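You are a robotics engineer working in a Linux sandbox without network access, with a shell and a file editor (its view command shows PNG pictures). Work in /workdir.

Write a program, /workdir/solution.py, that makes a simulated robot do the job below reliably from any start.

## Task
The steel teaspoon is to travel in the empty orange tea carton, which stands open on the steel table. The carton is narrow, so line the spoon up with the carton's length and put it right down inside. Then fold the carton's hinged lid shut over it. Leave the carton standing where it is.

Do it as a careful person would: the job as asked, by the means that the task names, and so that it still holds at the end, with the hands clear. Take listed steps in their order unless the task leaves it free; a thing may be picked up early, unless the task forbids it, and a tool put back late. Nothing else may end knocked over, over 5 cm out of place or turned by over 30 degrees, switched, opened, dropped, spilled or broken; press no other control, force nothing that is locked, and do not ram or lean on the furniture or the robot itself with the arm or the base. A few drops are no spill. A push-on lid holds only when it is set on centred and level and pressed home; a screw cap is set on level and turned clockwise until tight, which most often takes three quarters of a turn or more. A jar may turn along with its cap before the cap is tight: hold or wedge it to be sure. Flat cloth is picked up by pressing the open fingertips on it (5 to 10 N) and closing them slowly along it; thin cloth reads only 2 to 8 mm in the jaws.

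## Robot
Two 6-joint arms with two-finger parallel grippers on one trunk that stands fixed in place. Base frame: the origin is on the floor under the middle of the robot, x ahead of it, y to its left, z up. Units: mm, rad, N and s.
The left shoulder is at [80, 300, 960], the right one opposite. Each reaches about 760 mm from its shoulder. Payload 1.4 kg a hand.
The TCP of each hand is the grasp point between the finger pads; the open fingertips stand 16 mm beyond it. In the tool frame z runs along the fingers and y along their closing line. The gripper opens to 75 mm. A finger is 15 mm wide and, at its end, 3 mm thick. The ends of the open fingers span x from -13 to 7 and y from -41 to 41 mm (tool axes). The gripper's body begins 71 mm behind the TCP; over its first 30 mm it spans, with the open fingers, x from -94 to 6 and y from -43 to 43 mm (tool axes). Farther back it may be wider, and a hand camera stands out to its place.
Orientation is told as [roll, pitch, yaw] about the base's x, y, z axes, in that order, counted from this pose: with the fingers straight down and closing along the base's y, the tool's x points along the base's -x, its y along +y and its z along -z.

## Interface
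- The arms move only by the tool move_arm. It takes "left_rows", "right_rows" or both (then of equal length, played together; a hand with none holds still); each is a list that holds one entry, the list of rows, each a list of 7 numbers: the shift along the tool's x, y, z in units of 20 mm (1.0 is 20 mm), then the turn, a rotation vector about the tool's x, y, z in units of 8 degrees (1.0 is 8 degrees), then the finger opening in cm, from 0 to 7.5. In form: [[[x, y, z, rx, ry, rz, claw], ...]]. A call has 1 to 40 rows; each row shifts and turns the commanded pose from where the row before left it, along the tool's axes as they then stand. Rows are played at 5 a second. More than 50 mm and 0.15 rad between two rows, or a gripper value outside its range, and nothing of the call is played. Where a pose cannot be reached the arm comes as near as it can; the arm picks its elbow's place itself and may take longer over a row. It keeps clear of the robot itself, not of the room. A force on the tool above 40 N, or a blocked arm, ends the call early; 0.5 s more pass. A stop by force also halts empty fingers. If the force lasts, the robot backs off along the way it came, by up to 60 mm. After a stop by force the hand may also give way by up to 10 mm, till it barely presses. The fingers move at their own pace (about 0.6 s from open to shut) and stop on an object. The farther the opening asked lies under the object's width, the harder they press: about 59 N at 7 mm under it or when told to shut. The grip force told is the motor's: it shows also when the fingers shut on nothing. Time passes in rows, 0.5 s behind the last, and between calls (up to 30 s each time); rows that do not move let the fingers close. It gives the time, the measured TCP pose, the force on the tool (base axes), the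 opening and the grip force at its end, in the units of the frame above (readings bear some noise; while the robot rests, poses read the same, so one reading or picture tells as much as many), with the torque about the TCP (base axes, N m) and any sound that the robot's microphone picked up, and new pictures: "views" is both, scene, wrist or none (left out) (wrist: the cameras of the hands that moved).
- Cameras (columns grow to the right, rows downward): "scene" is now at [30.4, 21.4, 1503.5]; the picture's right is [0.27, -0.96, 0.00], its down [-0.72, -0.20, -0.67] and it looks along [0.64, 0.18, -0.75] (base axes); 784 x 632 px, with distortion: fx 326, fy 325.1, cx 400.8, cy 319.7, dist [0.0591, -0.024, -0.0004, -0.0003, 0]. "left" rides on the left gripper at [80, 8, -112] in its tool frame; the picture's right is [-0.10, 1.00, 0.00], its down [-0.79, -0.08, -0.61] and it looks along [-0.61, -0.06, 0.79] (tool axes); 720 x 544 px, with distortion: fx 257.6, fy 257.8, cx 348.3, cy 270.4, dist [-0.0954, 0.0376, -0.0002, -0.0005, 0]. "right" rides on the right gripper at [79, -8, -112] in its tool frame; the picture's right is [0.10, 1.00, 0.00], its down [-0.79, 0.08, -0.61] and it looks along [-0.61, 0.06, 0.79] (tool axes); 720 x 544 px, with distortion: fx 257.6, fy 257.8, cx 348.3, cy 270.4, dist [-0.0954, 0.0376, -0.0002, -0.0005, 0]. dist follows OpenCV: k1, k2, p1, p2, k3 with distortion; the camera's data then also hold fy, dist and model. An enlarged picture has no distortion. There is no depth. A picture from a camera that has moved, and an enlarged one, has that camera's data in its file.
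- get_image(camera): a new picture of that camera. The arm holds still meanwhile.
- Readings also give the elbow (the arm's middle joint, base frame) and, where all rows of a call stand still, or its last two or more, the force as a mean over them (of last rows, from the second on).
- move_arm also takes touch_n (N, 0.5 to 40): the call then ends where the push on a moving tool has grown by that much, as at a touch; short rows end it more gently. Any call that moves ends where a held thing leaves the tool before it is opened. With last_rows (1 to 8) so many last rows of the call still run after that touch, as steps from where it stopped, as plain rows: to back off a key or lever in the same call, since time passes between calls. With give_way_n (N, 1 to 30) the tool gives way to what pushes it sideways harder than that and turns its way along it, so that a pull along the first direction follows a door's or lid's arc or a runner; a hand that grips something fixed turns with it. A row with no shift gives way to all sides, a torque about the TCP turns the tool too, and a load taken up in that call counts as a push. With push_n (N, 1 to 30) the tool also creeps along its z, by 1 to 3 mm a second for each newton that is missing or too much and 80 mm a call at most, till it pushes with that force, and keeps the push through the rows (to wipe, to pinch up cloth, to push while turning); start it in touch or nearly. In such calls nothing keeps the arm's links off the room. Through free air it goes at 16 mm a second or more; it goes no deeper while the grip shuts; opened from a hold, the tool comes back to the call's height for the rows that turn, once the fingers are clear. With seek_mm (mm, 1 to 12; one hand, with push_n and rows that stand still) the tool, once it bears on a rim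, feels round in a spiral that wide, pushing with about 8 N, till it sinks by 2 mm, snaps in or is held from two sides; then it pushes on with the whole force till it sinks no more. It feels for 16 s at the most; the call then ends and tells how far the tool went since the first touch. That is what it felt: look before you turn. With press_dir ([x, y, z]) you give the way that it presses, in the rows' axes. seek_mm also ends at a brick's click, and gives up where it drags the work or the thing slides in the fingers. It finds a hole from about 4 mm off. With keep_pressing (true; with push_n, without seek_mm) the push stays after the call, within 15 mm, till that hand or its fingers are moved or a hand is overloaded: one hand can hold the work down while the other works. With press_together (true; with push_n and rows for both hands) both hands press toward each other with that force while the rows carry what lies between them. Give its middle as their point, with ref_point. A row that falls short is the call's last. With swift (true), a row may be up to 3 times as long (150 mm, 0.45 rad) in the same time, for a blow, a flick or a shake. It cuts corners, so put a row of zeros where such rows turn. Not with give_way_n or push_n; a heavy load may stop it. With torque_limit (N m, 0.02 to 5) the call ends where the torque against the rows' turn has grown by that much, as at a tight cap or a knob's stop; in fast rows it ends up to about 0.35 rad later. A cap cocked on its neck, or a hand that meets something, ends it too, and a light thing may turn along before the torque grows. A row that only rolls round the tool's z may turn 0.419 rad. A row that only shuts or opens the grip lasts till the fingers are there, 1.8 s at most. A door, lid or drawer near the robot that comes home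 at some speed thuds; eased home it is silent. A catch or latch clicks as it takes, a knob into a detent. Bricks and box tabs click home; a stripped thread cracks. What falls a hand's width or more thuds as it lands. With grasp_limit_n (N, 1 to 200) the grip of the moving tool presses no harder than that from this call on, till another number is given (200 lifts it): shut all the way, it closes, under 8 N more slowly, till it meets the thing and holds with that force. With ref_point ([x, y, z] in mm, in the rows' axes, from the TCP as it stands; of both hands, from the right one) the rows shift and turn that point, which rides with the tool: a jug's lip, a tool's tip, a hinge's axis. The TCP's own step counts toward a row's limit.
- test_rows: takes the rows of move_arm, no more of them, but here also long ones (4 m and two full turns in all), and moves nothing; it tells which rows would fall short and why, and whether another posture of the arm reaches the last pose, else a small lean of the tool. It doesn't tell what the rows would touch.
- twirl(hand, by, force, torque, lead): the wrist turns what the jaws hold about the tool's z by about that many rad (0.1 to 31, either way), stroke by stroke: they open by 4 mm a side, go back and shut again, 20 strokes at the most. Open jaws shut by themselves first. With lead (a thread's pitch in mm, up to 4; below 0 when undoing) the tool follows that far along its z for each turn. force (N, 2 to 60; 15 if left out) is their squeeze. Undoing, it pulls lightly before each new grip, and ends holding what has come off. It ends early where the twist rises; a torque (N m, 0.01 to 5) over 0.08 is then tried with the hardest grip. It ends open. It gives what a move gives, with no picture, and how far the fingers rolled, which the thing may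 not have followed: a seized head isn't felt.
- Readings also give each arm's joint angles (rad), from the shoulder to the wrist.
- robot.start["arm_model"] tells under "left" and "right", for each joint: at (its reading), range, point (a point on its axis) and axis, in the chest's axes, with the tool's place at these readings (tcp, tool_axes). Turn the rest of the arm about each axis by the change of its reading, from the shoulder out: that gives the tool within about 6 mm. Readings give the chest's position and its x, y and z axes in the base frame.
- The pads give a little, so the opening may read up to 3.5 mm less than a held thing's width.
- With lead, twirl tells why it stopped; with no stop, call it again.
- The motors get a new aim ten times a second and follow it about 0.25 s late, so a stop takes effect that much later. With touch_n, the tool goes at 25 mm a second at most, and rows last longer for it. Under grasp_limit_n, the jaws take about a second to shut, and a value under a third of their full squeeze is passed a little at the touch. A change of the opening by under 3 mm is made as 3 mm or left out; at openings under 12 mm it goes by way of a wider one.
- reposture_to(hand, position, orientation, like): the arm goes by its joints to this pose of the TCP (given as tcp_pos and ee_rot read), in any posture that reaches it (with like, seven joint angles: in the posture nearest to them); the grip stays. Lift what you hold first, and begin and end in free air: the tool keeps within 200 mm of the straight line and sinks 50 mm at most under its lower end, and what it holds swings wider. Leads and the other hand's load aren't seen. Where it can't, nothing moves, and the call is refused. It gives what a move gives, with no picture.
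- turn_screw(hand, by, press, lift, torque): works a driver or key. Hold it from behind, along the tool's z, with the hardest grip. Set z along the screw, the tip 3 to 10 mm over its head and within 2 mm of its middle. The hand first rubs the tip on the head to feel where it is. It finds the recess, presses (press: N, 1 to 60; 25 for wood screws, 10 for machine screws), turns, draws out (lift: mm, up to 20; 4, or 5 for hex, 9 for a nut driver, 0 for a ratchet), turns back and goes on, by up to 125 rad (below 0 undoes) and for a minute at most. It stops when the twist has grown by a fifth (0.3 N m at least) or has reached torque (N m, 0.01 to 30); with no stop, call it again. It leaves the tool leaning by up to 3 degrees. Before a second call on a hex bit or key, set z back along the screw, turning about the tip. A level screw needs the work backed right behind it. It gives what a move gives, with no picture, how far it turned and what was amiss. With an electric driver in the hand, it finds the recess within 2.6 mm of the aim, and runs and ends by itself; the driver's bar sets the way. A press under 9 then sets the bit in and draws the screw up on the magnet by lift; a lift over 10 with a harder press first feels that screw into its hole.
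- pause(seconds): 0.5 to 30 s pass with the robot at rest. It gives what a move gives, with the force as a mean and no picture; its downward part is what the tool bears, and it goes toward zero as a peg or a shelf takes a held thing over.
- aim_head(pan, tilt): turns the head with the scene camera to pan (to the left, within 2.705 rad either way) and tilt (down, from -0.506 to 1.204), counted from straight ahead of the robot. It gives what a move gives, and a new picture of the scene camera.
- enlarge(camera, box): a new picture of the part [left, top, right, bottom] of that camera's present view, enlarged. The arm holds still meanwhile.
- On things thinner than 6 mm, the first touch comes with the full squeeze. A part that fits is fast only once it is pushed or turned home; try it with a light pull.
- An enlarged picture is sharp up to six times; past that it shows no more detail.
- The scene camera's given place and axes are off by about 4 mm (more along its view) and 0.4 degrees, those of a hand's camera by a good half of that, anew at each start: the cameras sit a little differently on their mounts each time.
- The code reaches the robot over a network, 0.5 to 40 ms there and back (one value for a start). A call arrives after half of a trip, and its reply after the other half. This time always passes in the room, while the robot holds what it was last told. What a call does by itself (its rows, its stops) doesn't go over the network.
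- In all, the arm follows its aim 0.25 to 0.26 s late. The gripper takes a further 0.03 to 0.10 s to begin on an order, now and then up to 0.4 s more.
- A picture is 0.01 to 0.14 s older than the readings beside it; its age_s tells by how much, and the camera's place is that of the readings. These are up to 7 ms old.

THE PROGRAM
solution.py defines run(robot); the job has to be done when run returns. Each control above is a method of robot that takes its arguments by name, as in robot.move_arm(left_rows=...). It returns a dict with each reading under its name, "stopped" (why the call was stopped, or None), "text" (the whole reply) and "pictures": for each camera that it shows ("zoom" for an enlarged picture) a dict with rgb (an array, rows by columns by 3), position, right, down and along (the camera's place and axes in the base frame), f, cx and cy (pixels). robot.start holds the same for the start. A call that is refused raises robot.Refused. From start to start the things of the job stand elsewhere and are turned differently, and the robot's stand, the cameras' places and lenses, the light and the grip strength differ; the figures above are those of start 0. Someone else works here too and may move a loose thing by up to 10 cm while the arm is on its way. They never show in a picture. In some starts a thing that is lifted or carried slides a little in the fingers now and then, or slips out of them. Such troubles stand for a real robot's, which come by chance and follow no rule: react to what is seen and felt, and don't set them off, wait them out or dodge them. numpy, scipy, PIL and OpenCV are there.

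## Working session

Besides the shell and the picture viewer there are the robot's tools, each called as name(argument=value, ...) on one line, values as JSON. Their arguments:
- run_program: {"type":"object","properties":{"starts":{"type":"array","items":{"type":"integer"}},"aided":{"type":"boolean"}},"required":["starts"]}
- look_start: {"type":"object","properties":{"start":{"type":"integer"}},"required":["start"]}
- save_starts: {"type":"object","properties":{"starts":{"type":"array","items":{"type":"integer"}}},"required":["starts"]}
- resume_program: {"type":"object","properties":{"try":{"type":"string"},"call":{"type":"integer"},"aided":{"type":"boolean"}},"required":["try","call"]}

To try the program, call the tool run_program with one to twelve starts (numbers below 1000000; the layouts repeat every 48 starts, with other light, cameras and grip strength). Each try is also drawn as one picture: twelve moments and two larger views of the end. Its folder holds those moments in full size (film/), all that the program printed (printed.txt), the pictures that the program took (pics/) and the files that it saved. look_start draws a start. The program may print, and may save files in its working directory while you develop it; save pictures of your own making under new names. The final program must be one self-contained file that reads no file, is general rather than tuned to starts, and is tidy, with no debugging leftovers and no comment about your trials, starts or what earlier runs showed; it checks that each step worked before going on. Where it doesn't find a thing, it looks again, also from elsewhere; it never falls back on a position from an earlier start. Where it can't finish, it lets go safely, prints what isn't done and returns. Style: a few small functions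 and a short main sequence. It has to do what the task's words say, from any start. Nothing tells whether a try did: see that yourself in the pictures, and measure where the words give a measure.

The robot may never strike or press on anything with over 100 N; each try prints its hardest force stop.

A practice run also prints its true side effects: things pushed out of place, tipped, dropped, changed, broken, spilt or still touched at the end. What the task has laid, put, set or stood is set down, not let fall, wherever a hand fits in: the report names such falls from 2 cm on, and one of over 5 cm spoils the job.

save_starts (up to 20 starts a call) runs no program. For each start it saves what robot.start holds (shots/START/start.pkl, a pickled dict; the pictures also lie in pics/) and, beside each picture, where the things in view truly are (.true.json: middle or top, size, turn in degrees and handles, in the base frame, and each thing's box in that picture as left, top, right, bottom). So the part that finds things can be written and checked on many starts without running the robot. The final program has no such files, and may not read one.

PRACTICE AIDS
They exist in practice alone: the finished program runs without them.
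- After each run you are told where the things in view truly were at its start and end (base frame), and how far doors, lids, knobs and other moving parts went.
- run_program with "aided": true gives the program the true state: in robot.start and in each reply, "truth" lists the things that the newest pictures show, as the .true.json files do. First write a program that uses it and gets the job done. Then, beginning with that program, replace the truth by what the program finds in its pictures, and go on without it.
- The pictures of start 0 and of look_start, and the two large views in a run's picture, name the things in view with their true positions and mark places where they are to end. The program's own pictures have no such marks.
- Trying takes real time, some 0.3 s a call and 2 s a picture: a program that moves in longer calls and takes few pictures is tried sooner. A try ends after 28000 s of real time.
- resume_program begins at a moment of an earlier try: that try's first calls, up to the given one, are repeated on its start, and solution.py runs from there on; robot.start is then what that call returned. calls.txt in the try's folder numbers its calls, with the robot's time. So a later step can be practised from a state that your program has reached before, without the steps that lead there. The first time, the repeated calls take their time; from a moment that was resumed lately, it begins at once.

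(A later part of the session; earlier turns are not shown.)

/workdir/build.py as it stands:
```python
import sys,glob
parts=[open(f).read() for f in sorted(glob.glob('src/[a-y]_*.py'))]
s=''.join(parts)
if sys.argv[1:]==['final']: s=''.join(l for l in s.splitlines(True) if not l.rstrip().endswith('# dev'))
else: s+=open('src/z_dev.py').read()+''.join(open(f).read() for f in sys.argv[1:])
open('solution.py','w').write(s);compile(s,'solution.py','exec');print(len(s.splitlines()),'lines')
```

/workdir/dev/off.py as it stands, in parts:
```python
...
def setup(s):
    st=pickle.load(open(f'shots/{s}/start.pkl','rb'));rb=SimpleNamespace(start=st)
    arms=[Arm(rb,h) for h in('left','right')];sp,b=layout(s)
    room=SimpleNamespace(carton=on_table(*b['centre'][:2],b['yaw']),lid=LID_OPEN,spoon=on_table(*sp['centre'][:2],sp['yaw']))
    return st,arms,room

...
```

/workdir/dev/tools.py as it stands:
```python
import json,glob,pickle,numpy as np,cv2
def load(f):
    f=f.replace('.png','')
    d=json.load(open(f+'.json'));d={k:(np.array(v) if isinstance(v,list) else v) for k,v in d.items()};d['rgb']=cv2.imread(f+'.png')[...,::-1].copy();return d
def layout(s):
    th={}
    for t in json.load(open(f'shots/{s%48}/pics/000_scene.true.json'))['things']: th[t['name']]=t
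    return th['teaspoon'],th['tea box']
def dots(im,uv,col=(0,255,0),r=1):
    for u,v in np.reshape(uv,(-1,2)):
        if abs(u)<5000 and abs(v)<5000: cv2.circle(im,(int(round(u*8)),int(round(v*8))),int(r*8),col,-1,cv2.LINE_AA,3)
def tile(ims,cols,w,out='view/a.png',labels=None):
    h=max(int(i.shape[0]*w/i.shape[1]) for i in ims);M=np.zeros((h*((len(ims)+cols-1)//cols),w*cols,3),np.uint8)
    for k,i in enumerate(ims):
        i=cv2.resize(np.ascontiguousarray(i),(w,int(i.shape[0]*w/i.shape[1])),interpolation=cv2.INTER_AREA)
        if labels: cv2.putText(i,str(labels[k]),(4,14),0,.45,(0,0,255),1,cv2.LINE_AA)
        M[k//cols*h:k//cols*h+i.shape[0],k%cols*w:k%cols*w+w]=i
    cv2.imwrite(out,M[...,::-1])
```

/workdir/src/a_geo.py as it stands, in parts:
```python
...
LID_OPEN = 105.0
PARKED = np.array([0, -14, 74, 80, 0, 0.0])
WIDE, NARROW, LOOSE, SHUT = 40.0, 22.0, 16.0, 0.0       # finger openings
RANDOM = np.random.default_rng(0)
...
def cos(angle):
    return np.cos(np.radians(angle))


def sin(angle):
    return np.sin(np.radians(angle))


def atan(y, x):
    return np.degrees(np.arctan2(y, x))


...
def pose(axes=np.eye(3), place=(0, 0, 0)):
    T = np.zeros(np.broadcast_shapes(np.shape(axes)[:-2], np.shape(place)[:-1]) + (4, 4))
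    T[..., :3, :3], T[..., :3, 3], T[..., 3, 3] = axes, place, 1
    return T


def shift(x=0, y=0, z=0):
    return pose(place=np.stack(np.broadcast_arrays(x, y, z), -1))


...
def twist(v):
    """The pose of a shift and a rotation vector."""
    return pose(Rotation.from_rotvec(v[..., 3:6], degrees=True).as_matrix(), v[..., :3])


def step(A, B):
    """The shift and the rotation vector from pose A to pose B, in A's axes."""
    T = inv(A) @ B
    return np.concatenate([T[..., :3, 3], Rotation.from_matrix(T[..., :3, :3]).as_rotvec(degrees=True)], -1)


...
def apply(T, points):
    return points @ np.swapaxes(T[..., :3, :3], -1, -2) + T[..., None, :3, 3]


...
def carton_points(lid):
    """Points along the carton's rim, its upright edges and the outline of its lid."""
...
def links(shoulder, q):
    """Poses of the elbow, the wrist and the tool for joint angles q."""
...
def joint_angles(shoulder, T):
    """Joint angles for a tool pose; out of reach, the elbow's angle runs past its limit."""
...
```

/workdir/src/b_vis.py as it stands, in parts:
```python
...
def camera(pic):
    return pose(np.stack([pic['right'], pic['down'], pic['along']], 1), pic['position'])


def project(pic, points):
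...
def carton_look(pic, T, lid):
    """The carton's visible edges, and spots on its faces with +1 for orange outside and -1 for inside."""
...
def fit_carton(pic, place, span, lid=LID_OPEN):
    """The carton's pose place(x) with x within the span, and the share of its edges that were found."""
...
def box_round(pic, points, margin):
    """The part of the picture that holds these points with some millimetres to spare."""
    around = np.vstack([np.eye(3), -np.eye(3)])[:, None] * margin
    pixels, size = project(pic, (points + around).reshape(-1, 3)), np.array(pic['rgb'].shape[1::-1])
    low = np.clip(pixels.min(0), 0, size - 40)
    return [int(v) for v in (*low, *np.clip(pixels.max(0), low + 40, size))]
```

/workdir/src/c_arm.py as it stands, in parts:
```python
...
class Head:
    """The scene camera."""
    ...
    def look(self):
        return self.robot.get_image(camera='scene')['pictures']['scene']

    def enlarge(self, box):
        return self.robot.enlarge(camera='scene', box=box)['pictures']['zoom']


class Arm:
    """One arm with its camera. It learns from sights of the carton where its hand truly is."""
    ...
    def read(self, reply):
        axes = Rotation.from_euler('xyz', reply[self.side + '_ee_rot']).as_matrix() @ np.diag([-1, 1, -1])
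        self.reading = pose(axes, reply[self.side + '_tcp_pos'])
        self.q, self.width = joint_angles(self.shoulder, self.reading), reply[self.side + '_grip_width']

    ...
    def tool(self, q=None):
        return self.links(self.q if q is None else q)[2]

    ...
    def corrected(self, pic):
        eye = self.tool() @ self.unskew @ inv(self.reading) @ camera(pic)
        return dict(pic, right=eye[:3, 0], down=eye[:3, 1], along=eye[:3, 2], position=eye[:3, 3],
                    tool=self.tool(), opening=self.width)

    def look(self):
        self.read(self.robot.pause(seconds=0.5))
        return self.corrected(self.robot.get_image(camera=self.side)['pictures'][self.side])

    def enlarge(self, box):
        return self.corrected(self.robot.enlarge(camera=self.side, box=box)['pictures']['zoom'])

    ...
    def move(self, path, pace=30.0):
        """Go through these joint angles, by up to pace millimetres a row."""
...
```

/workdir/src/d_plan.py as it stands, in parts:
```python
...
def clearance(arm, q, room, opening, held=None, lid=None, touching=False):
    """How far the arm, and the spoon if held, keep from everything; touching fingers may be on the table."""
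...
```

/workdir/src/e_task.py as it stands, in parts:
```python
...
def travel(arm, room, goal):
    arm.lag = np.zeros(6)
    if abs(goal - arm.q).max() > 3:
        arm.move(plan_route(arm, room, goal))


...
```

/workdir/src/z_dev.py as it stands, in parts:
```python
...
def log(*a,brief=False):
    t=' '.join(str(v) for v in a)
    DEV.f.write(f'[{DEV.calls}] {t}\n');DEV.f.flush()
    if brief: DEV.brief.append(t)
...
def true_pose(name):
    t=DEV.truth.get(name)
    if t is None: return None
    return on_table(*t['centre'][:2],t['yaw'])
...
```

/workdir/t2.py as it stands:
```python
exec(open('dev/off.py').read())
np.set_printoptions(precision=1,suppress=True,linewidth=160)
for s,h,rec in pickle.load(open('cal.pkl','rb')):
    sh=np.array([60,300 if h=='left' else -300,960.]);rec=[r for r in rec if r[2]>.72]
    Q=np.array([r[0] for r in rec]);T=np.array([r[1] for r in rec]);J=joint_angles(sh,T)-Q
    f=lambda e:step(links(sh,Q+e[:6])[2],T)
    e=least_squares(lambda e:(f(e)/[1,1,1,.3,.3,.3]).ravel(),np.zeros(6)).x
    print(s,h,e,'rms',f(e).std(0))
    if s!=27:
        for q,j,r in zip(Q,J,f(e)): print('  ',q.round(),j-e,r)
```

```bash
cd /workdir && cat > t.py <<'EOF'
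exec(open('dev/off.py').read())
OUT=[]
for s in (16,12,27):
    st,arms,room=setup(s)
    for arm in arms:
        rec=[];nom=inv(arm.unskew)@arm.mount
        for f in sorted(glob.glob(f'runs/012_start{s}/pics/0*_{arm.side}.png'))[1:11]:
            p=load(f);U,_,V=np.linalg.svd(camera(p)[:3,:3])
            arm.reading=pose(U@V,p['position'])@inv(nom);arm.q=joint_angles(arm.shoulder,arm.reading);arm.width=10
            pic=arm.corrected(p);tool=arm.tool()
            res=[fit_carton(pic,lambda x: tool@twist(x)@inv(tool)@room.carton,np.array([14,14,14,7,7,7.])) for _ in range(3)]
            seen,q=max(res,key=lambda r:r[1])
            rec.append((arm.q,room.carton@inv(seen)@tool,q))
        OUT.append((s,arm.side,rec));print(s,arm.side,np.round([r[2] for r in rec],2),(inv(arm.unskew))[:3,3].round(1))
pickle.dump(OUT,open('cal.pkl','wb'))
EOF
python t.py; python t2.py
```

```text
16 left [0.95 0.93 0.95 0.94 0.87 0.9  0.97 0.83 0.87 0.94] [ 0.3 -0.7  4.4]
16 right [0.9  0.97 0.96 0.83 0.92 0.88 0.89 0.82 0.9  0.86] [ 0.9 -0.2 -1.3]
12 left [0.96 0.95 0.95 0.93 0.9  0.98 0.69 0.97 0.93 0.63] [-0.9  2.1 -0.4]
12 right [0.93 0.98 0.96 0.9  0.98 0.98 0.92 0.94 0.98 0.94] [-2.  -0.3  2. ]
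27 left [0.87 0.86 0.86 0.91 0.92 0.99 0.9  0.94 0.94 0.83] [ 0.9  2.2 -1.7]
27 right [0.89 0.84 0.79 0.85 0.85 0.9  0.71 0.95 0.87 0.79] [ 3.5  0.1 -5.8]
16 left [-1.8 -0.3 -0.2 -0.7 -2.7  0.5] rms [1.4 1.9 1.9 0.7 0.4 0.3]
   [-38.  14.  54.  74.   1. -22.] [ 0.2  1.2 -1.9  0.9  0.1 -0.2] [-2.5 -0.   1.5 -0.2  0.3 -0.3]
   [-47.  16.  67.  57. -10.  60.] [-0.7  0.2  0.5 -0.5 -1.3 -0.6] [-1.8 -2.3  2.1 -0.4  0.8 -0. ]
   [-8.  8. 69. 82. 48. 98.] [-0.7 -1.9  1.7 -2.2 -0.9 -2. ] [-4.8 -0.3 -1.9 -1.2  0.7  0.1]
   [ -2.  16.  69.  71.  26. -72.] [ 0.7 -2.5  3.7 -2.3  0.6 -0.1] [-0.6  5.  -3.5  1.3 -0.1 -0.2]
   [ -28.    4.   72.   76.   -9. -103.] [-0.1 -0.5  0.7 -0.2  0.  -0.4] [ 0.2  1.6 -0.7  0.1  0.1 -0.3]
   [-56.   8.  81.  53. -45.  38.] [-0.2  1.7 -2.4  2.3 -0.2 -0.8] [-2.7 -1.1  0.8  0.6  0.9  0.5]
   [-33.  13.  65.  68.  12.  21.] [-0.7  0.2  0.2 -0.7 -1.2 -1. ] [-1.9 -1.2  2.9 -0.8  0.1 -0.4]
   [-43. -12.  99.  46. -18. -74.] [-0.1 -0.  -0.5  0.8 -0.1 -0.2] [-0.1  0.2 -2.  -0.3  0.1 -0. ]
   [-25.  26.  51.  76.  10. -77.] [-0.  -1.5  2.8 -2.  -0.4 -0.3] [-0.7  1.6  0.9  0.5 -0.6 -0.2]
   [-46.  -7.  96.  36. -19.  16.] [-0.2  0.7 -1.   0.9 -0.4  0.2] [-1.2  0.   0.5 -0.1  0.5  0.5]
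16 right [ 0.2 -1.1  1.  -0.8 -0.2  1.2] rms [1.9 1.6 1.2 0.4 0.7 0.3]
   [ 41.  13.  62.  68.  -5. -57.] [ 0.4 -1.   1.7 -1.   0.7  0.6] [ 0.4  2.4 -0.8  0.6  0.1  0.3]
   [38. 29. 45. 77. 18. 97.] [ 0.2  0.2  0.3 -0.2  0.3  0.2] [ 1.7 -0.5  1.9  0.1 -0.2 -0. ]
   [ 50.  -6. 104.  26.  26.  93.] [ 0.2  0.2 -0.7  0.8  0.5  0.5] [ 0.2  1.4 -0.9  0.2 -0.3  0.3]
   [35. 26. 47. 64.  9. 31.] [-0.8  4.4 -8.6  5.7 -1.6 -0. ] [-4.1  0.5  0.5 -0.1  1.9  0.3]
   [40. 14. 69. 57. 23. 90.] [ 0.2 -0.3  0.9 -0.8  0.7  0.2] [ 0.2 -0.7  1.1 -0.3 -0.5  0.2]
   [39.  1. 99. 27.  3. 90.] [-0.2 -0.4  0.1 -0.  -0.7 -0.5] [ 0.5  0.9 -2.7 -0.3  0.6 -0.4]
   [36.  2. 80. 50. -8.  6.] [ 0.4  0.4 -0.7  0.4  0.5  0.2] [-1.3  1.6  0.7  0.2  0.1 -0. ]
   [ 28.  23.  48.  71. -15.  94.] [-0.1 -2.4  4.9 -3.3 -0.  -0.3] [-1.4 -3.6  0.7 -0.8  0.  -0.4]
   [ 23.  26.  49.  72. -27. -29.] [-0.2 -1.8  3.4 -2.1 -0.   0.1] [ 3.2  0.4 -0.5  0.3 -0.4 -0.1]
   [38. 24. 41. 81.  6. 16.] [-0.1  0.9 -1.7  0.9 -0.1 -0.3] [-1.2 -0.2  0.1  0.   0.2 -0.2]
12 left [-1.3 -0.1  0.3 -0.4 -3.3  0.8] rms [0.6 1.4 1.  0.4 0.2 0.1]
   [-30. -17. 110.  30.  17. -19.] [-1.  -0.3  0.5 -0.4 -1.6 -0.4] [ 1.8 -1.4  0.8 -0.7 -0.3  0.1]
   [-47.  16.  67.  57. -11.  60.] [ 0.4  0.7 -1.   0.7  0.4  0.2] [1.1 1.  2.1 0.5 0.1 0. ]
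   [-27.  -6.  89.  43.  18.  69.] [ 0.4  0.5 -0.9  0.8  0.5  0.2] [ 0.7  1.5 -0.3  0.3 -0.1 -0.1]
   [-22.  -4.  90.  59.  35. 107.] [ 0.   0.2 -0.5  0.2  0.2 -0.2] [-0.3  1.4 -0.1 -0.1 -0.2 -0.2]
   [-32.  13.  64.  68.  12.  21.] [ 0.2 -0.2  0.1 -0.   0.2  0.1] [ 0.6  1.  -1.  -0.  -0.1 -0.1]
   [-16.  28.  47.  68.  27. -53.] [-0.4 -0.1 -0.  -0.2 -0.8 -0.5] [ 0.9 -1.8  0.9 -0.2 -0.5 -0. ]
   [ -2.  -2. 104.  23.  48. -75.] [-0.1 -0.5  0.3 -0.2 -0.3 -0.4] [ 1.7 -1.3 -1.2  0.2 -0.2 -0. ]
   [-46.  -7.  97.  35. -19.  16.] [-0.3 -0.2  0.7 -0.5 -0.5  0.1] [ 1.6 -1.4  0.1 -0.2 -0.   0.3]
12 right [-0.8 -0.5  2.   0.1 -1.4 -0.8] rms [1.1 1.  1.5 0.3 0.3 0.3]
   [ 17.  24.  46.  80. -38.   2.] [-0.2 -0.7  0.9 -0.5 -0.   0.3] [ 0.1  0.  -2.3  0.1 -0.5  0.2]
   [ 40.  15.  61.  68.  -6. -57.] [ 0.2 -0.7  1.4 -0.9  0.1  0.2] [ 0.   2.   0.9  0.2 -0.1  0.1]
   [38. 28. 46. 77. 18. 97.] [-0.1  0.6 -0.9  0.4 -0.2 -0.6] [ 0.   0.3  1.3  0.2  0.1 -0.6]
   [ 15.  -0.  86.  62. -12. 108.] [ 0.5 -0.4  0.2 -0.2  0.8  0.6] [ 1.4 -0.2 -0.9 -0.5 -0.4  0.1]
   [ 22.   5.  77.  50. -12. -33.] [ 0.1 -0.2  0.  -0.1  0.1  0.4] [-1.3  0.2 -1.2  0.2 -0.3  0.3]
   [35. 26. 47. 64.  9. 31.] [-0.4  0.1 -0.4  0.4 -0.7  0. ] [-0.4 -1.1 -0.4 -0.3  0.4  0.2]
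   [40. 14. 69. 57. 23. 90.] [-0.5  0.4 -0.2 -0.2 -0.3 -0.7] [-1.9  0.2  2.9  0.1  0.1 -0.3]
   [36.  3. 79. 51. -8.  5.] [ 0.8  0.1 -0.  -0.1  1.1  0.2] [ 0.2  2.4  1.5  0.6  0.  -0.4]
   [ 23.  25.  51.  71. -27. -29.] [ 0.2 -0.1  0.  -0.2  0.1  0.6] [-1.2  1.  -0.2  0.1 -0.2  0.3]
   [38. 24. 42. 80.  6. 16.] [ 0.3 -1.1  2.3 -1.4  0.5 -0. ] [ 1.5  0.   1.2  0.3 -0.4 -0.2]
27 left [-1.5  0.1 -0.7  0.4 -2.1  4.7] rms [1.9 1.4 1.3 0.3 0.6 0.3]
27 right [ 0.2  1.2 -2.   2.3  1.1 -1.3] rms [1.6 2.  2.2 0.5 0.5 0.3]
```

```bash
cd /workdir && cat > dev/x1.py <<'EOF'
def real_run(robot):
    head, arms = Head(robot), [Arm(robot, 'left'), Arm(robot, 'right')]
    room = SimpleNamespace(carton=true_pose('tea box'), lid=LID_OPEN, spoon=None, bare=None, grips=None)
    for arm in arms:
        arm.opening = WIDE
        arm.move([PARKED])
    out=[]
    for arm in arms:
        Q=RANDOM.uniform(arm.low,arm.high,(200000,6));eye=arm.tool(Q)@arm.mount
        x,y,z=apply(inv(eye),room.carton[None,:3,3]+[0,0,70])[:,0].T
        ok=(abs(atan(x,z))<25)&(abs(atan(y,z)+22)<8)&(z>130)&(z<330);Q=Q[ok]
        Q=Q[clearance(arm,Q,room,WIDE)>35]
        e=apply(inv(room.carton),(arm.tool(Q)@arm.mount)[:,:3,3]);off=(e[:,1]-29)*sin(105)+(e[:,2]-100)*cos(105)
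        Q=Q[abs(off)>40];log(len(Q))
        def shot(tag):
            pic=arm.look();close=arm.enlarge(box_round(pic,apply(room.carton,carton_points(105)),40))
            enc=lambda p:dict(p,rgb=cv2.imencode('.png',p['rgb'])[1])
            out.append(dict(side=arm.side,tag=tag,q=arm.q,pic=enc(pic),close=enc(close),unskew=arm.unskew))
        for k,q in enumerate(Q[:9]):
            try: travel(arm,room,q)
            except Setback: continue
            shot(k)
            if k<2:
                for d in (1,-1):
                    arm.move([q+d*np.array([3,-2,3,3,4,5]),q]);shot(k+.1*d)
        travel(arm,room,PARKED)
    pickle.dump((room.carton,out),open('data.pkl','wb'))
EOF
python build.py dev/x1.py
```

```text
1047 lines
```

run_program(starts=[27,43], aided=true)

```text
start 27: the program ran to its end; ended at 116 s after 108 calls; force stops 0; side effects: none; picture: runs/014_start27/film.png
truly, at the start (base frame, mm): teaspoon middle [499.0, -91.0, 911.0], turned 82.0 degrees; tea box middle [560.0, 66.0, 954.0], turned -152.0 degrees; tea box lid middle [577.0, 33.0, 1036.0], turned to 105.0 degrees (shut 0.0, open 105.0); red jar lid middle [566.0, 350.0, 907.0], turned -90.0 degrees; can opener head middle [395.0, 593.0, 917.0], slid to -0.0 (shut 0.0, open 100.0)
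truly, at the end (base frame, mm): teaspoon middle [499.0, -91.0, 911.0], turned 82.0 degrees; tea box middle [560.0, 66.0, 954.0], turned -152.0 degrees; tea box lid middle [577.0, 33.0, 1036.0], turned to 105.0 degrees (shut 0.0, open 105.0); red jar lid middle [566.0, 350.0, 907.0], turned -90.0 degrees; can opener head middle [395.0, 593.0, 917.0], slid to -0.0 (shut 0.0, open 100.0)
truly, parts that move: tea box lid turns from 0 (shut) to 105 (open) degrees: 105 at the start, 105 to 105 on the way, 105 at the end; can opener head slides from 0 (shut) to 100 (open) mm: -0 at the start, -0 to -0 on the way, -0 at the end; can opener crank turns from 0 (shut) to 360 (open) degrees: 0 at the start, 0 to 0 on the way, 0 at the end; silver drive wheel turns from 0 (shut) to 360 (open) degrees: 0 at the start, 0 to 0 on the way, 0 at the end
cpu 3 calls 108

start 43: the program ran to its end; ended at 120 s after 108 calls; force stops 0; side effects: none; picture: runs/014_start43/film.png
truly, at the start (base frame, mm): teaspoon middle [531.0, -185.0, 911.0], turned 151.0 degrees; tea box middle [496.0, 11.0, 954.0], turned -17.0 degrees; tea box lid middle [507.0, 47.0, 1036.0], turned to 105.0 degrees (shut 0.0, open 105.0); red jar lid middle [456.0, 400.0, 907.0], turned -90.0 degrees; can opener head middle [245.0, 643.0, 917.0], slid to -0.0 (shut 0.0, open 100.0)
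truly, at the end (base frame, mm): teaspoon middle [531.0, -185.0, 911.0], turned 151.0 degrees; tea box middle [496.0, 11.0, 954.0], turned -17.0 degrees; tea box lid middle [507.0, 47.0, 1036.0], turned to 105.0 degrees (shut 0.0, open 105.0); red jar lid middle [456.0, 400.0, 907.0], turned -90.0 degrees; silver drive wheel middle [270.0, 643.0, 953.0], turned to 0.0 degrees (shut 0.0, open 360.0); can opener crank middle [153.0, 643.0, 1017.0], turned to 0.0 degrees (shut 0.0, open 360.0); can opener head middle [245.0, 643.0, 917.0], slid to -0.0 (shut 0.0, open 100.0)
truly, parts that move: tea box lid turns from 0 (shut) to 105 (open) degrees: 105 at the start, 105 to 105 on the way, 105 at the end; can opener head slides from 0 (shut) to 100 (open) mm: -0 at the start, -0 to -0 on the way, -0 at the end; silver drive wheel turns from 0 (shut) to 360 (open) degrees: 0 at the start, 0 to 0 on the way, 0 at the end; can opener crank turns from 0 (shut) to 360 (open) degrees: 0 at the start, 0 to 0 on the way, 0 at the end
cpu 4 calls 108
```

```bash
cd /workdir && cat > t.py <<'EOF'
exec(open('dev/off.py').read())
np.set_printoptions(precision=1,suppress=True,linewidth=170)
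OUT=[];ims=[]
for s in (27,43):
    C,D=pickle.load(open(f'runs/014_start{s}/data.pkl','rb'))
    for h in('left','right'):
        rec=[]
        for o in D:
            if o['side']!=h: continue
            pic,close=(dict(o[k],rgb=cv2.imdecode(o[k]['rgb'],1)) for k in('pic','close'));tool=pic['tool']
            a,qa=fit_carton(pic,lambda x: tool@twist(x)@inv(tool)@C,np.array([14,14,14,7,7,7.]))
            b,qb=fit_carton(close,lambda x: a@twist(x),np.array([3,3,3,1.5,1.5,1.5]))
            rec.append((o['q'],C@inv(b)@tool,qb,C@inv(a)@tool,o['tag']))
            if s==27 and h=='left': print(o['tag'],round(qa,2),round(qb,2),step(a,b),'tool',step(tool,rec[-1][1]))
            if o['tag'] in(2,3) and s==27: im=close['rgb'].copy();dots(im,project(close,apply(b,carton_look(close,b,105)[0])),r=.8);ims.append(im)
        OUT.append((s,h,rec))
pickle.dump(OUT,open('cal.pkl','wb'));tile(ims,2,900)
for s,h,rec in OUT:
    sh=np.array([60,300 if h=='left' else -300,960.])
    for k in (3,1):
        Q=np.array([r[0] for r in rec]);T=np.array([r[k] for r in rec])
        f=lambda e:step(links(sh,Q+e[:6])[2],T)
        e=least_squares(lambda e:(f(e)/[1,1,1,.3,.3,.3]).ravel(),np.zeros(6)).x
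        print(s,h,'base' if k==3 else 'zoom',e,'rms',np.sqrt((f(e)**2).mean(0)))
    if s==43:
        for r,d in zip(rec,f(e)): print('  ',r[4],r[0].round(),d)
EOF
python t.py
```

```text
0 0.84 0.93 [ 0.3 -0.4  0.2 -0.6  0.1  0.4] tool [-4.5  1.3 -2.9 -1.2  0.5  5.7]
0.1 0.84 0.93 [ 0.4 -0.4  0.3 -0.5 -0.2  0.2] tool [-4.6  1.4 -2.6 -1.2  0.6  5.8]
-0.1 0.88 0.92 [-0.3  0.1 -0.7 -0.7  0.3  0.8] tool [-6.  -0.7 -2.5 -1.1  0.4  5.9]
1 0.91 0.82 [ 0.1 -0.2 -0.5 -0.5 -0.3  0.3] tool [ 4.6  0.   4.8 -1.1 -0.7  6.1]
1.1 0.93 0.84 [-0.  -0.  -0.7 -0.5 -0.2  0.4] tool [ 3.2  1.3  3.7 -1.2 -0.9  5.9]
0.9 0.92 0.85 [ 0.  -0.2 -0.4 -0.4 -0.2  0.2] tool [ 4.7  0.2  5.1 -1.2 -0.7  5.9]
2 0.82 0.95 [ 0.4 -0.4 -0.9 -0.4 -0.4  0.1] tool [ 4.9  4.7  2.6  0.1 -1.3  5.9]
3 0.87 0.96 [ 0.  -0.1 -0.8 -0.4  0.   0.5] tool [ 7.8  5.8  4.4 -0.1 -1.1  6. ]
4 0.89 0.89 [-0.1 -0.4  0.2 -0.3 -0.1 -0.1] tool [-3.7  1.6  0.3 -1.2  0.9  5.8]
5 0.82 0.98 [-0.1  0.4 -2.4 -0.4 -0.   0.4] tool [-4.6  8.2 -2.7 -0.4  1.3  5.7]
6 0.89 0.85 [ 0.3 -0.4  0.4 -0.6 -0.1  0.3] tool [-4.9  5.9 -3.4 -0.8  0.8  5.8]
7 0.93 0.84 [-0.6 -0.  -0.3 -0.7  0.5  0.9] tool [-6.6  4.9 -2.  -0.5  0.6  6. ]
8 0.87 0.85 [ 0.3 -0.4 -0.1 -0.3 -0.3  0.1] tool [-0.6  0.4 -3.3 -0.5 -0.6  5.8]
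27 left base [-1.6  0.7 -1.5  0.7 -2.3  4.8] rms [3.3 2.2 2.2 0.3 0.7 0.4]
27 left zoom [-1.3  0.  -0.4  0.1 -1.9  5. ] rms [1.6 1.  1.2 0.2 0.3 0.2]
27 right base [ 0.   0.5 -0.7  1.5  0.9 -1.3] rms [2.  2.3 1.3 0.3 0.3 0.4]
27 right zoom [ 0.1  0.6 -0.6  1.3  1.  -1.3] rms [1.2 1.7 1.6 0.3 0.3 0.3]
43 left base [ 0.7  2.  -2.7  3.5 -0.6 -1.9] rms [3.3 2.8 3.7 0.4 0.6 0.3]
43 left zoom [ 0.6  1.7 -1.7  2.7 -0.9 -1.7] rms [2.9 2.6 2.2 0.3 0.3 0.3]
   0 [-45.   3.  79.  64. -18. -92.] [-3.   0.3  2.5  0.1  0.1  0.1]
   0.1 [-45.   3.  80.  64. -18. -92.] [-3.1  0.5  2.6  0.1  0.1  0.1]
   -0.1 [-45.   4.  79.  63. -18. -92.] [-1.2  0.4  2.2  0.1  0.2  0.2]
   1 [-10.  15.  62.  61.  25. -95.] [ 4.3 -2.6  0.6 -0.3 -0.3 -0.2]
   1.1 [-10.  14.  63.  60.  25. -96.] [ 4.  -4.4 -3.  -0.1 -0.6 -0.4]
   0.9 [-10.  16.  62.  61.  25. -96.] [ 5.  -2.4  1.4 -0.3 -0.3 -0.2]
   2 [-50.  13.  58.  66. -11.  96.] [ 0.7 -1.7  0.2  0.5  0.2  0.1]
   3 [-57.  12.  66.  68. -33. -68.] [-2.3  1.6  2.3  0.2  0.   0.1]
   4 [-9. 25. 68. 45. 37.  7.] [-2.4 -6.7  2.9 -0.   0.5 -0.3]
   5 [ -49.   -1.   91.   41.  -29. -110.] [-3.4  2.2  2.9  0.2  0.5  0.4]
   6 [-55.  14.  66.  70. -47.   4.] [-0.   0.9  2.2 -0.1 -0.3 -0. ]
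   7 [-55.   8.  80.  61. -44. -96.] [-1.7  1.1  2.4  0.9  0.3  0.5]
   8 [ -40.   25.   31.   78.  -14. -109.] [ 0.8 -0.1  0.2  0.1  0.4  0.4]
43 right base [ 0.5 -1.1  0.9 -1.2 -1.2  0.6] rms [4.6 2.2 3.5 0.7 1.3 0.5]
43 right zoom [ 0.1 -1.4  1.6 -1.8 -1.8  0.3] rms [3.6 2.2 2.9 0.4 0.8 0.3]
   0 [ 55.  17.  63.  78.  26. -55.] [-6.4  3.   2.5 -0.3  1.   0.4]
   0.1 [ 56.  17.  63.  78.  26. -55.] [-8.4  3.9  1.7 -0.2  0.9  0.2]
   -0.1 [ 55.  18.  62.  78.  26. -56.] [-6.5  2.8  2.7 -0.4  1.   0.3]
   1 [ 16.  11.  72.  67. -18.  61.] [ 0.9 -0.7 -1.5 -0.1 -0.5  0.2]
   1.1 [ 16.  10.  73.  67. -18.  61.] [ 1.  -0.6 -1.7 -0.1 -0.5  0.2]
   0.9 [ 16.  11.  72.  66. -18.  61.] [-1.2 -1.4 -2.2 -0.1 -0.7  0.4]
   2 [26. 12. 69. 55. -7. -3.] [ 0.3 -1.  -1.8  0.7  0.3 -0.2]
   3 [49. 26. 46. 81. 42. 34.] [ 2.8  3.4  0.6  0.7  0.9 -0.5]
   4 [ 22.   2.  90.  31. -26. -66.] [-0.4 -1.2 -2.6 -0.2  0.3 -0.5]
   5 [ 24. -15. 114.  30. -28. -97.] [-1.8 -2.7 -5.2  0.1  1.1 -0.3]
   6 [ 18.  19.  60.  64. -39.  25.] [-0.3 -1.3 -1.7  0.5 -0.4 -0.3]
   7 [ 10.  24.  54.  72. -30.  37.] [ 0.7 -1.7 -3.3  0.1 -0.6  0. ]
   8 [  3.  23.  68.  61. -57.  22.] [ 0.9  0.1 -5.4  0.4 -0.9 -0.3]
```

View /workdir/view/a.png

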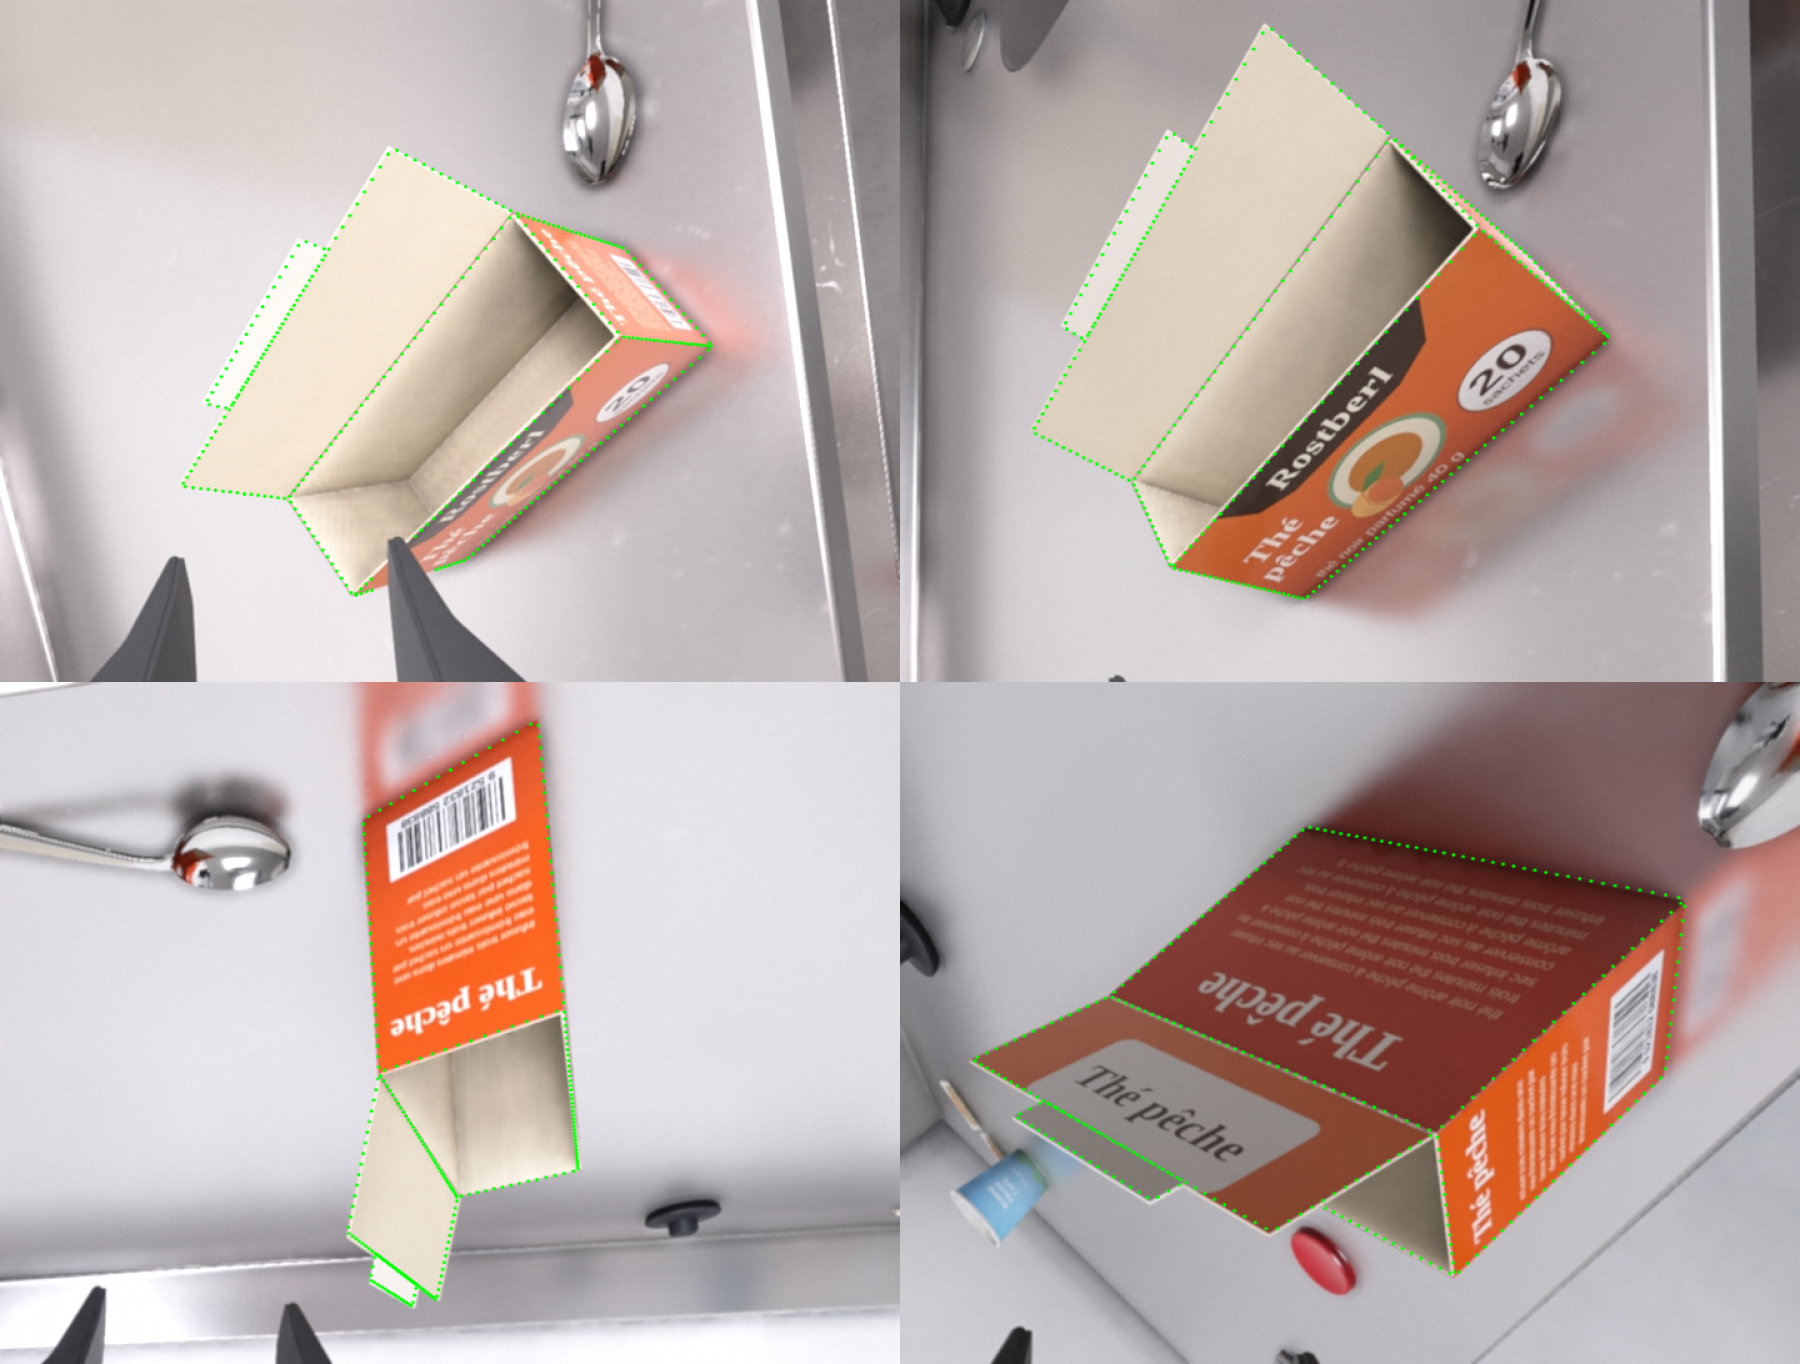

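```bash
cd /workdir && cat > t2.py <<'EOF'
exec(open('dev/off.py').read())
np.set_printoptions(precision=1,suppress=True,linewidth=170)
def torques(sh,Q):
    def H(Q):
        e,w,t=links(sh,Q);return 1.0*e[:,2,3]+1.2*w[:,2,3]+1.0*(t@[-44,0,-120,1])[:,2]
    return np.stack([(H(Q+d)-H(Q-d))/np.radians(2)*9.81e-3 for d in np.eye(6)],1)
terms={'mountT':3,'mountR':3,'baseT':3,'baseR':3,'flex':5,'gain':6,'sign':5,'sin':12}
def model(sh,Q,tau,p,use):
    e=p[:6];k=6;V={}
    for u in terms:
        if u in use: V[u]=p[k:k+terms[u]];k+=terms[u]
        else: V[u]=np.zeros(terms[u])
    q=Q+e-tau*np.r_[0,V['flex']]*[0,.1,.2,.5,1,1]+V['gain']*(Q-Q.mean(0))/50-np.tanh(tau/.1)*np.r_[0,V['sign']]
    q=q+V['sin'][:6]*(sin(Q)-sin(Q).mean(0))+V['sin'][6:]*(cos(Q)-cos(Q).mean(0))
    return shift(*sh)@twist(np.r_[V['baseT'],V['baseR']/3])@links(np.zeros(3),q)[2]@twist(np.r_[V['mountT'],V['mountR']/3])
for use in ([],['mountT'],['mountR'],['baseT'],['baseR'],['flex'],['gain'],['sign'],['sin'],['mountT','mountR'],['flex','mountT'],['baseT','flex']):
    print(use)
    for s,h,rec in pickle.load(open('cal.pkl','rb')):
        sh=np.array([60,300 if h=='left' else -300,960.])
        Q=np.array([r[0] for r in rec]);T=np.array([r[1] for r in rec]);tau=torques(sh,Q)
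        f=lambda p:step(model(sh,Q,tau,p,use),T)
        p=least_squares(lambda p:np.r_[(f(p)/[1,1,1,.25,.25,.25]).ravel(),p/4],np.zeros(6+sum(terms[u] for u in use))).x
        print('  ',s,h[0],f'{np.sqrt((f(p)[:,:3]**2).mean()):.2f} {np.sqrt((f(p)[:,3:]**2).mean()):.2f}',p[6:])
EOF
python t2.py
```

```text
[]
   27 l 1.35 0.25 []
   27 r 1.56 0.31 []
   43 l 2.58 0.31 []
   43 r 3.03 0.49 []
['mountT']
   27 l 1.33 0.25 [-0.2  0.1  0.9]
   27 r 1.12 0.31 [-1.8  0.1 -2.9]
   43 l 1.71 0.30 [-0.2 -1.6  6.6]
   43 r 2.54 0.50 [-1.1  0.4 -4.3]
['mountR']
   27 l 1.34 0.25 [-0.   0.2 -0.2]
   27 r 1.53 0.30 [-0.2  0.5 -1.9]
   43 l 2.52 0.28 [0.6 0.4 5.3]
   43 r 3.03 0.47 [ 0.   0.6 -1.7]
['baseT']
   27 l 0.86 0.16 [-1.6 -6.9 -0.2]
   27 r 1.21 0.30 [-4.9  0.4  7.5]
   43 l 1.53 0.26 [ 9.7 -1.6 -0.7]
   43 r 1.40 0.26 [-14.6   4.9   4.4]
['baseR']
   27 l 0.97 0.18 [ 2.5  0.2 -0.2]
   27 r 1.29 0.27 [ 0.7 -3.9 -0. ]
   43 l 2.24 0.38 [2.1 2.1 0.2]
   43 r 2.05 0.30 [-2.5 -5.4 -0.3]
['flex']
   27 l 1.35 0.24 [-0.1 -0.4  0.2  0.4  0. ]
   27 r 1.45 0.32 [0.6 1.5 0.8 0.4 0. ]
   43 l 2.22 0.39 [-1.   0.4  1.  -1.6  0. ]
   43 r 2.39 0.47 [-0.3 -7.4  4.3  2.1  0. ]
['gain']
   27 l 1.27 0.25 [-0.2 -0.3 -0.5 -0.6 -0.3  0. ]
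   27 r 1.20 0.30 [ 0.7  0.5  0.3 -0.3  0.3 -0.1]
   43 l 1.84 0.42 [-0.7 -0.4  0.2 -0.1 -0.1 -0. ]
   43 r 2.02 0.53 [ 1.   0.4 -0.9 -0.4 -0.1 -0.1]
['sign']
   27 l 1.35 0.24 [ 0.  -0.2  0.1  0.1  0. ]
   27 r 1.54 0.31 [ 0.3 -0.3  0.7  0.1  0. ]
   43 l 2.26 0.40 [ 0.9 -0.9  1.3 -0.3  0. ]
   43 r 2.60 0.54 [-0.7  0.8 -0.9  0.5  0. ]
['sin']
   27 l 1.21 0.21 [-0.5 -0.8 -1.3 -1.3 -0.4  0.1  0.4 -2.4  0.6  0.  -0.4 -0.1]
   27 r 0.99 0.29 [ 3.3  0.6 -2.3  2.8  0.3 -0.1  4.1 -0.5 -1.8  2.2  0.9 -0.4]
   43 l 1.70 0.43 [-1.2  0.1 -1.9 -0.  -0.2  0.   0.2  1.3 -1.6 -0.3 -0.  -0.3]
   43 r 1.97 0.50 [ 0.9  1.5 -3.2 -2.1 -0.2 -0.2 -0.7  6.9  0.6 -0.7  0.4 -0.2]
['mountT', 'mountR']
   27 l 1.32 0.25 [-0.1  0.5  0.9 -0.   0.2  1.4]
   27 r 1.12 0.30 [-1.8  0.  -2.9 -0.1  0.4 -0.4]
   43 l 1.74 0.28 [-0.2 -1.7  6.5  0.5  0.1 -0.1]
   43 r 2.55 0.49 [-1.1  0.3 -4.3 -0.1  0.5  0. ]
['flex', 'mountT']
   27 l 1.32 0.24 [-0.2  0.3  1.3 -0.  -0.4  0.7  0.7  0. ]
   27 r 1.10 0.31 [-1.8  0.2 -3.   0.2 -0.1  1.1 -0.2  0. ]
   43 l 1.64 0.29 [-0.2 -1.5  7.2 -0.7  1.   1.6  0.6  0. ]
   43 r 1.89 0.42 [-1.3  0.7 -5.2 -1.3 -9.9  3.4  0.6  0. ]
['baseT', 'flex']
   27 l 0.77 0.15 [-0.7 -7.8 -0.3  0.4 -0.  -0.3  0.6  0. ]
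   27 r 1.13 0.30 [-6.1  0.8  6.2  0.2  1.8  0.6 -0.3  0. ]
   43 l 1.47 0.25 [10.3 -0.8  0.1 -1.1 -0.9  0.9  0.8  0. ]
   43 r 1.24 0.26 [-13.9   4.2   7.1  -0.8  -4.3   2.3   0.1   0. ]
```

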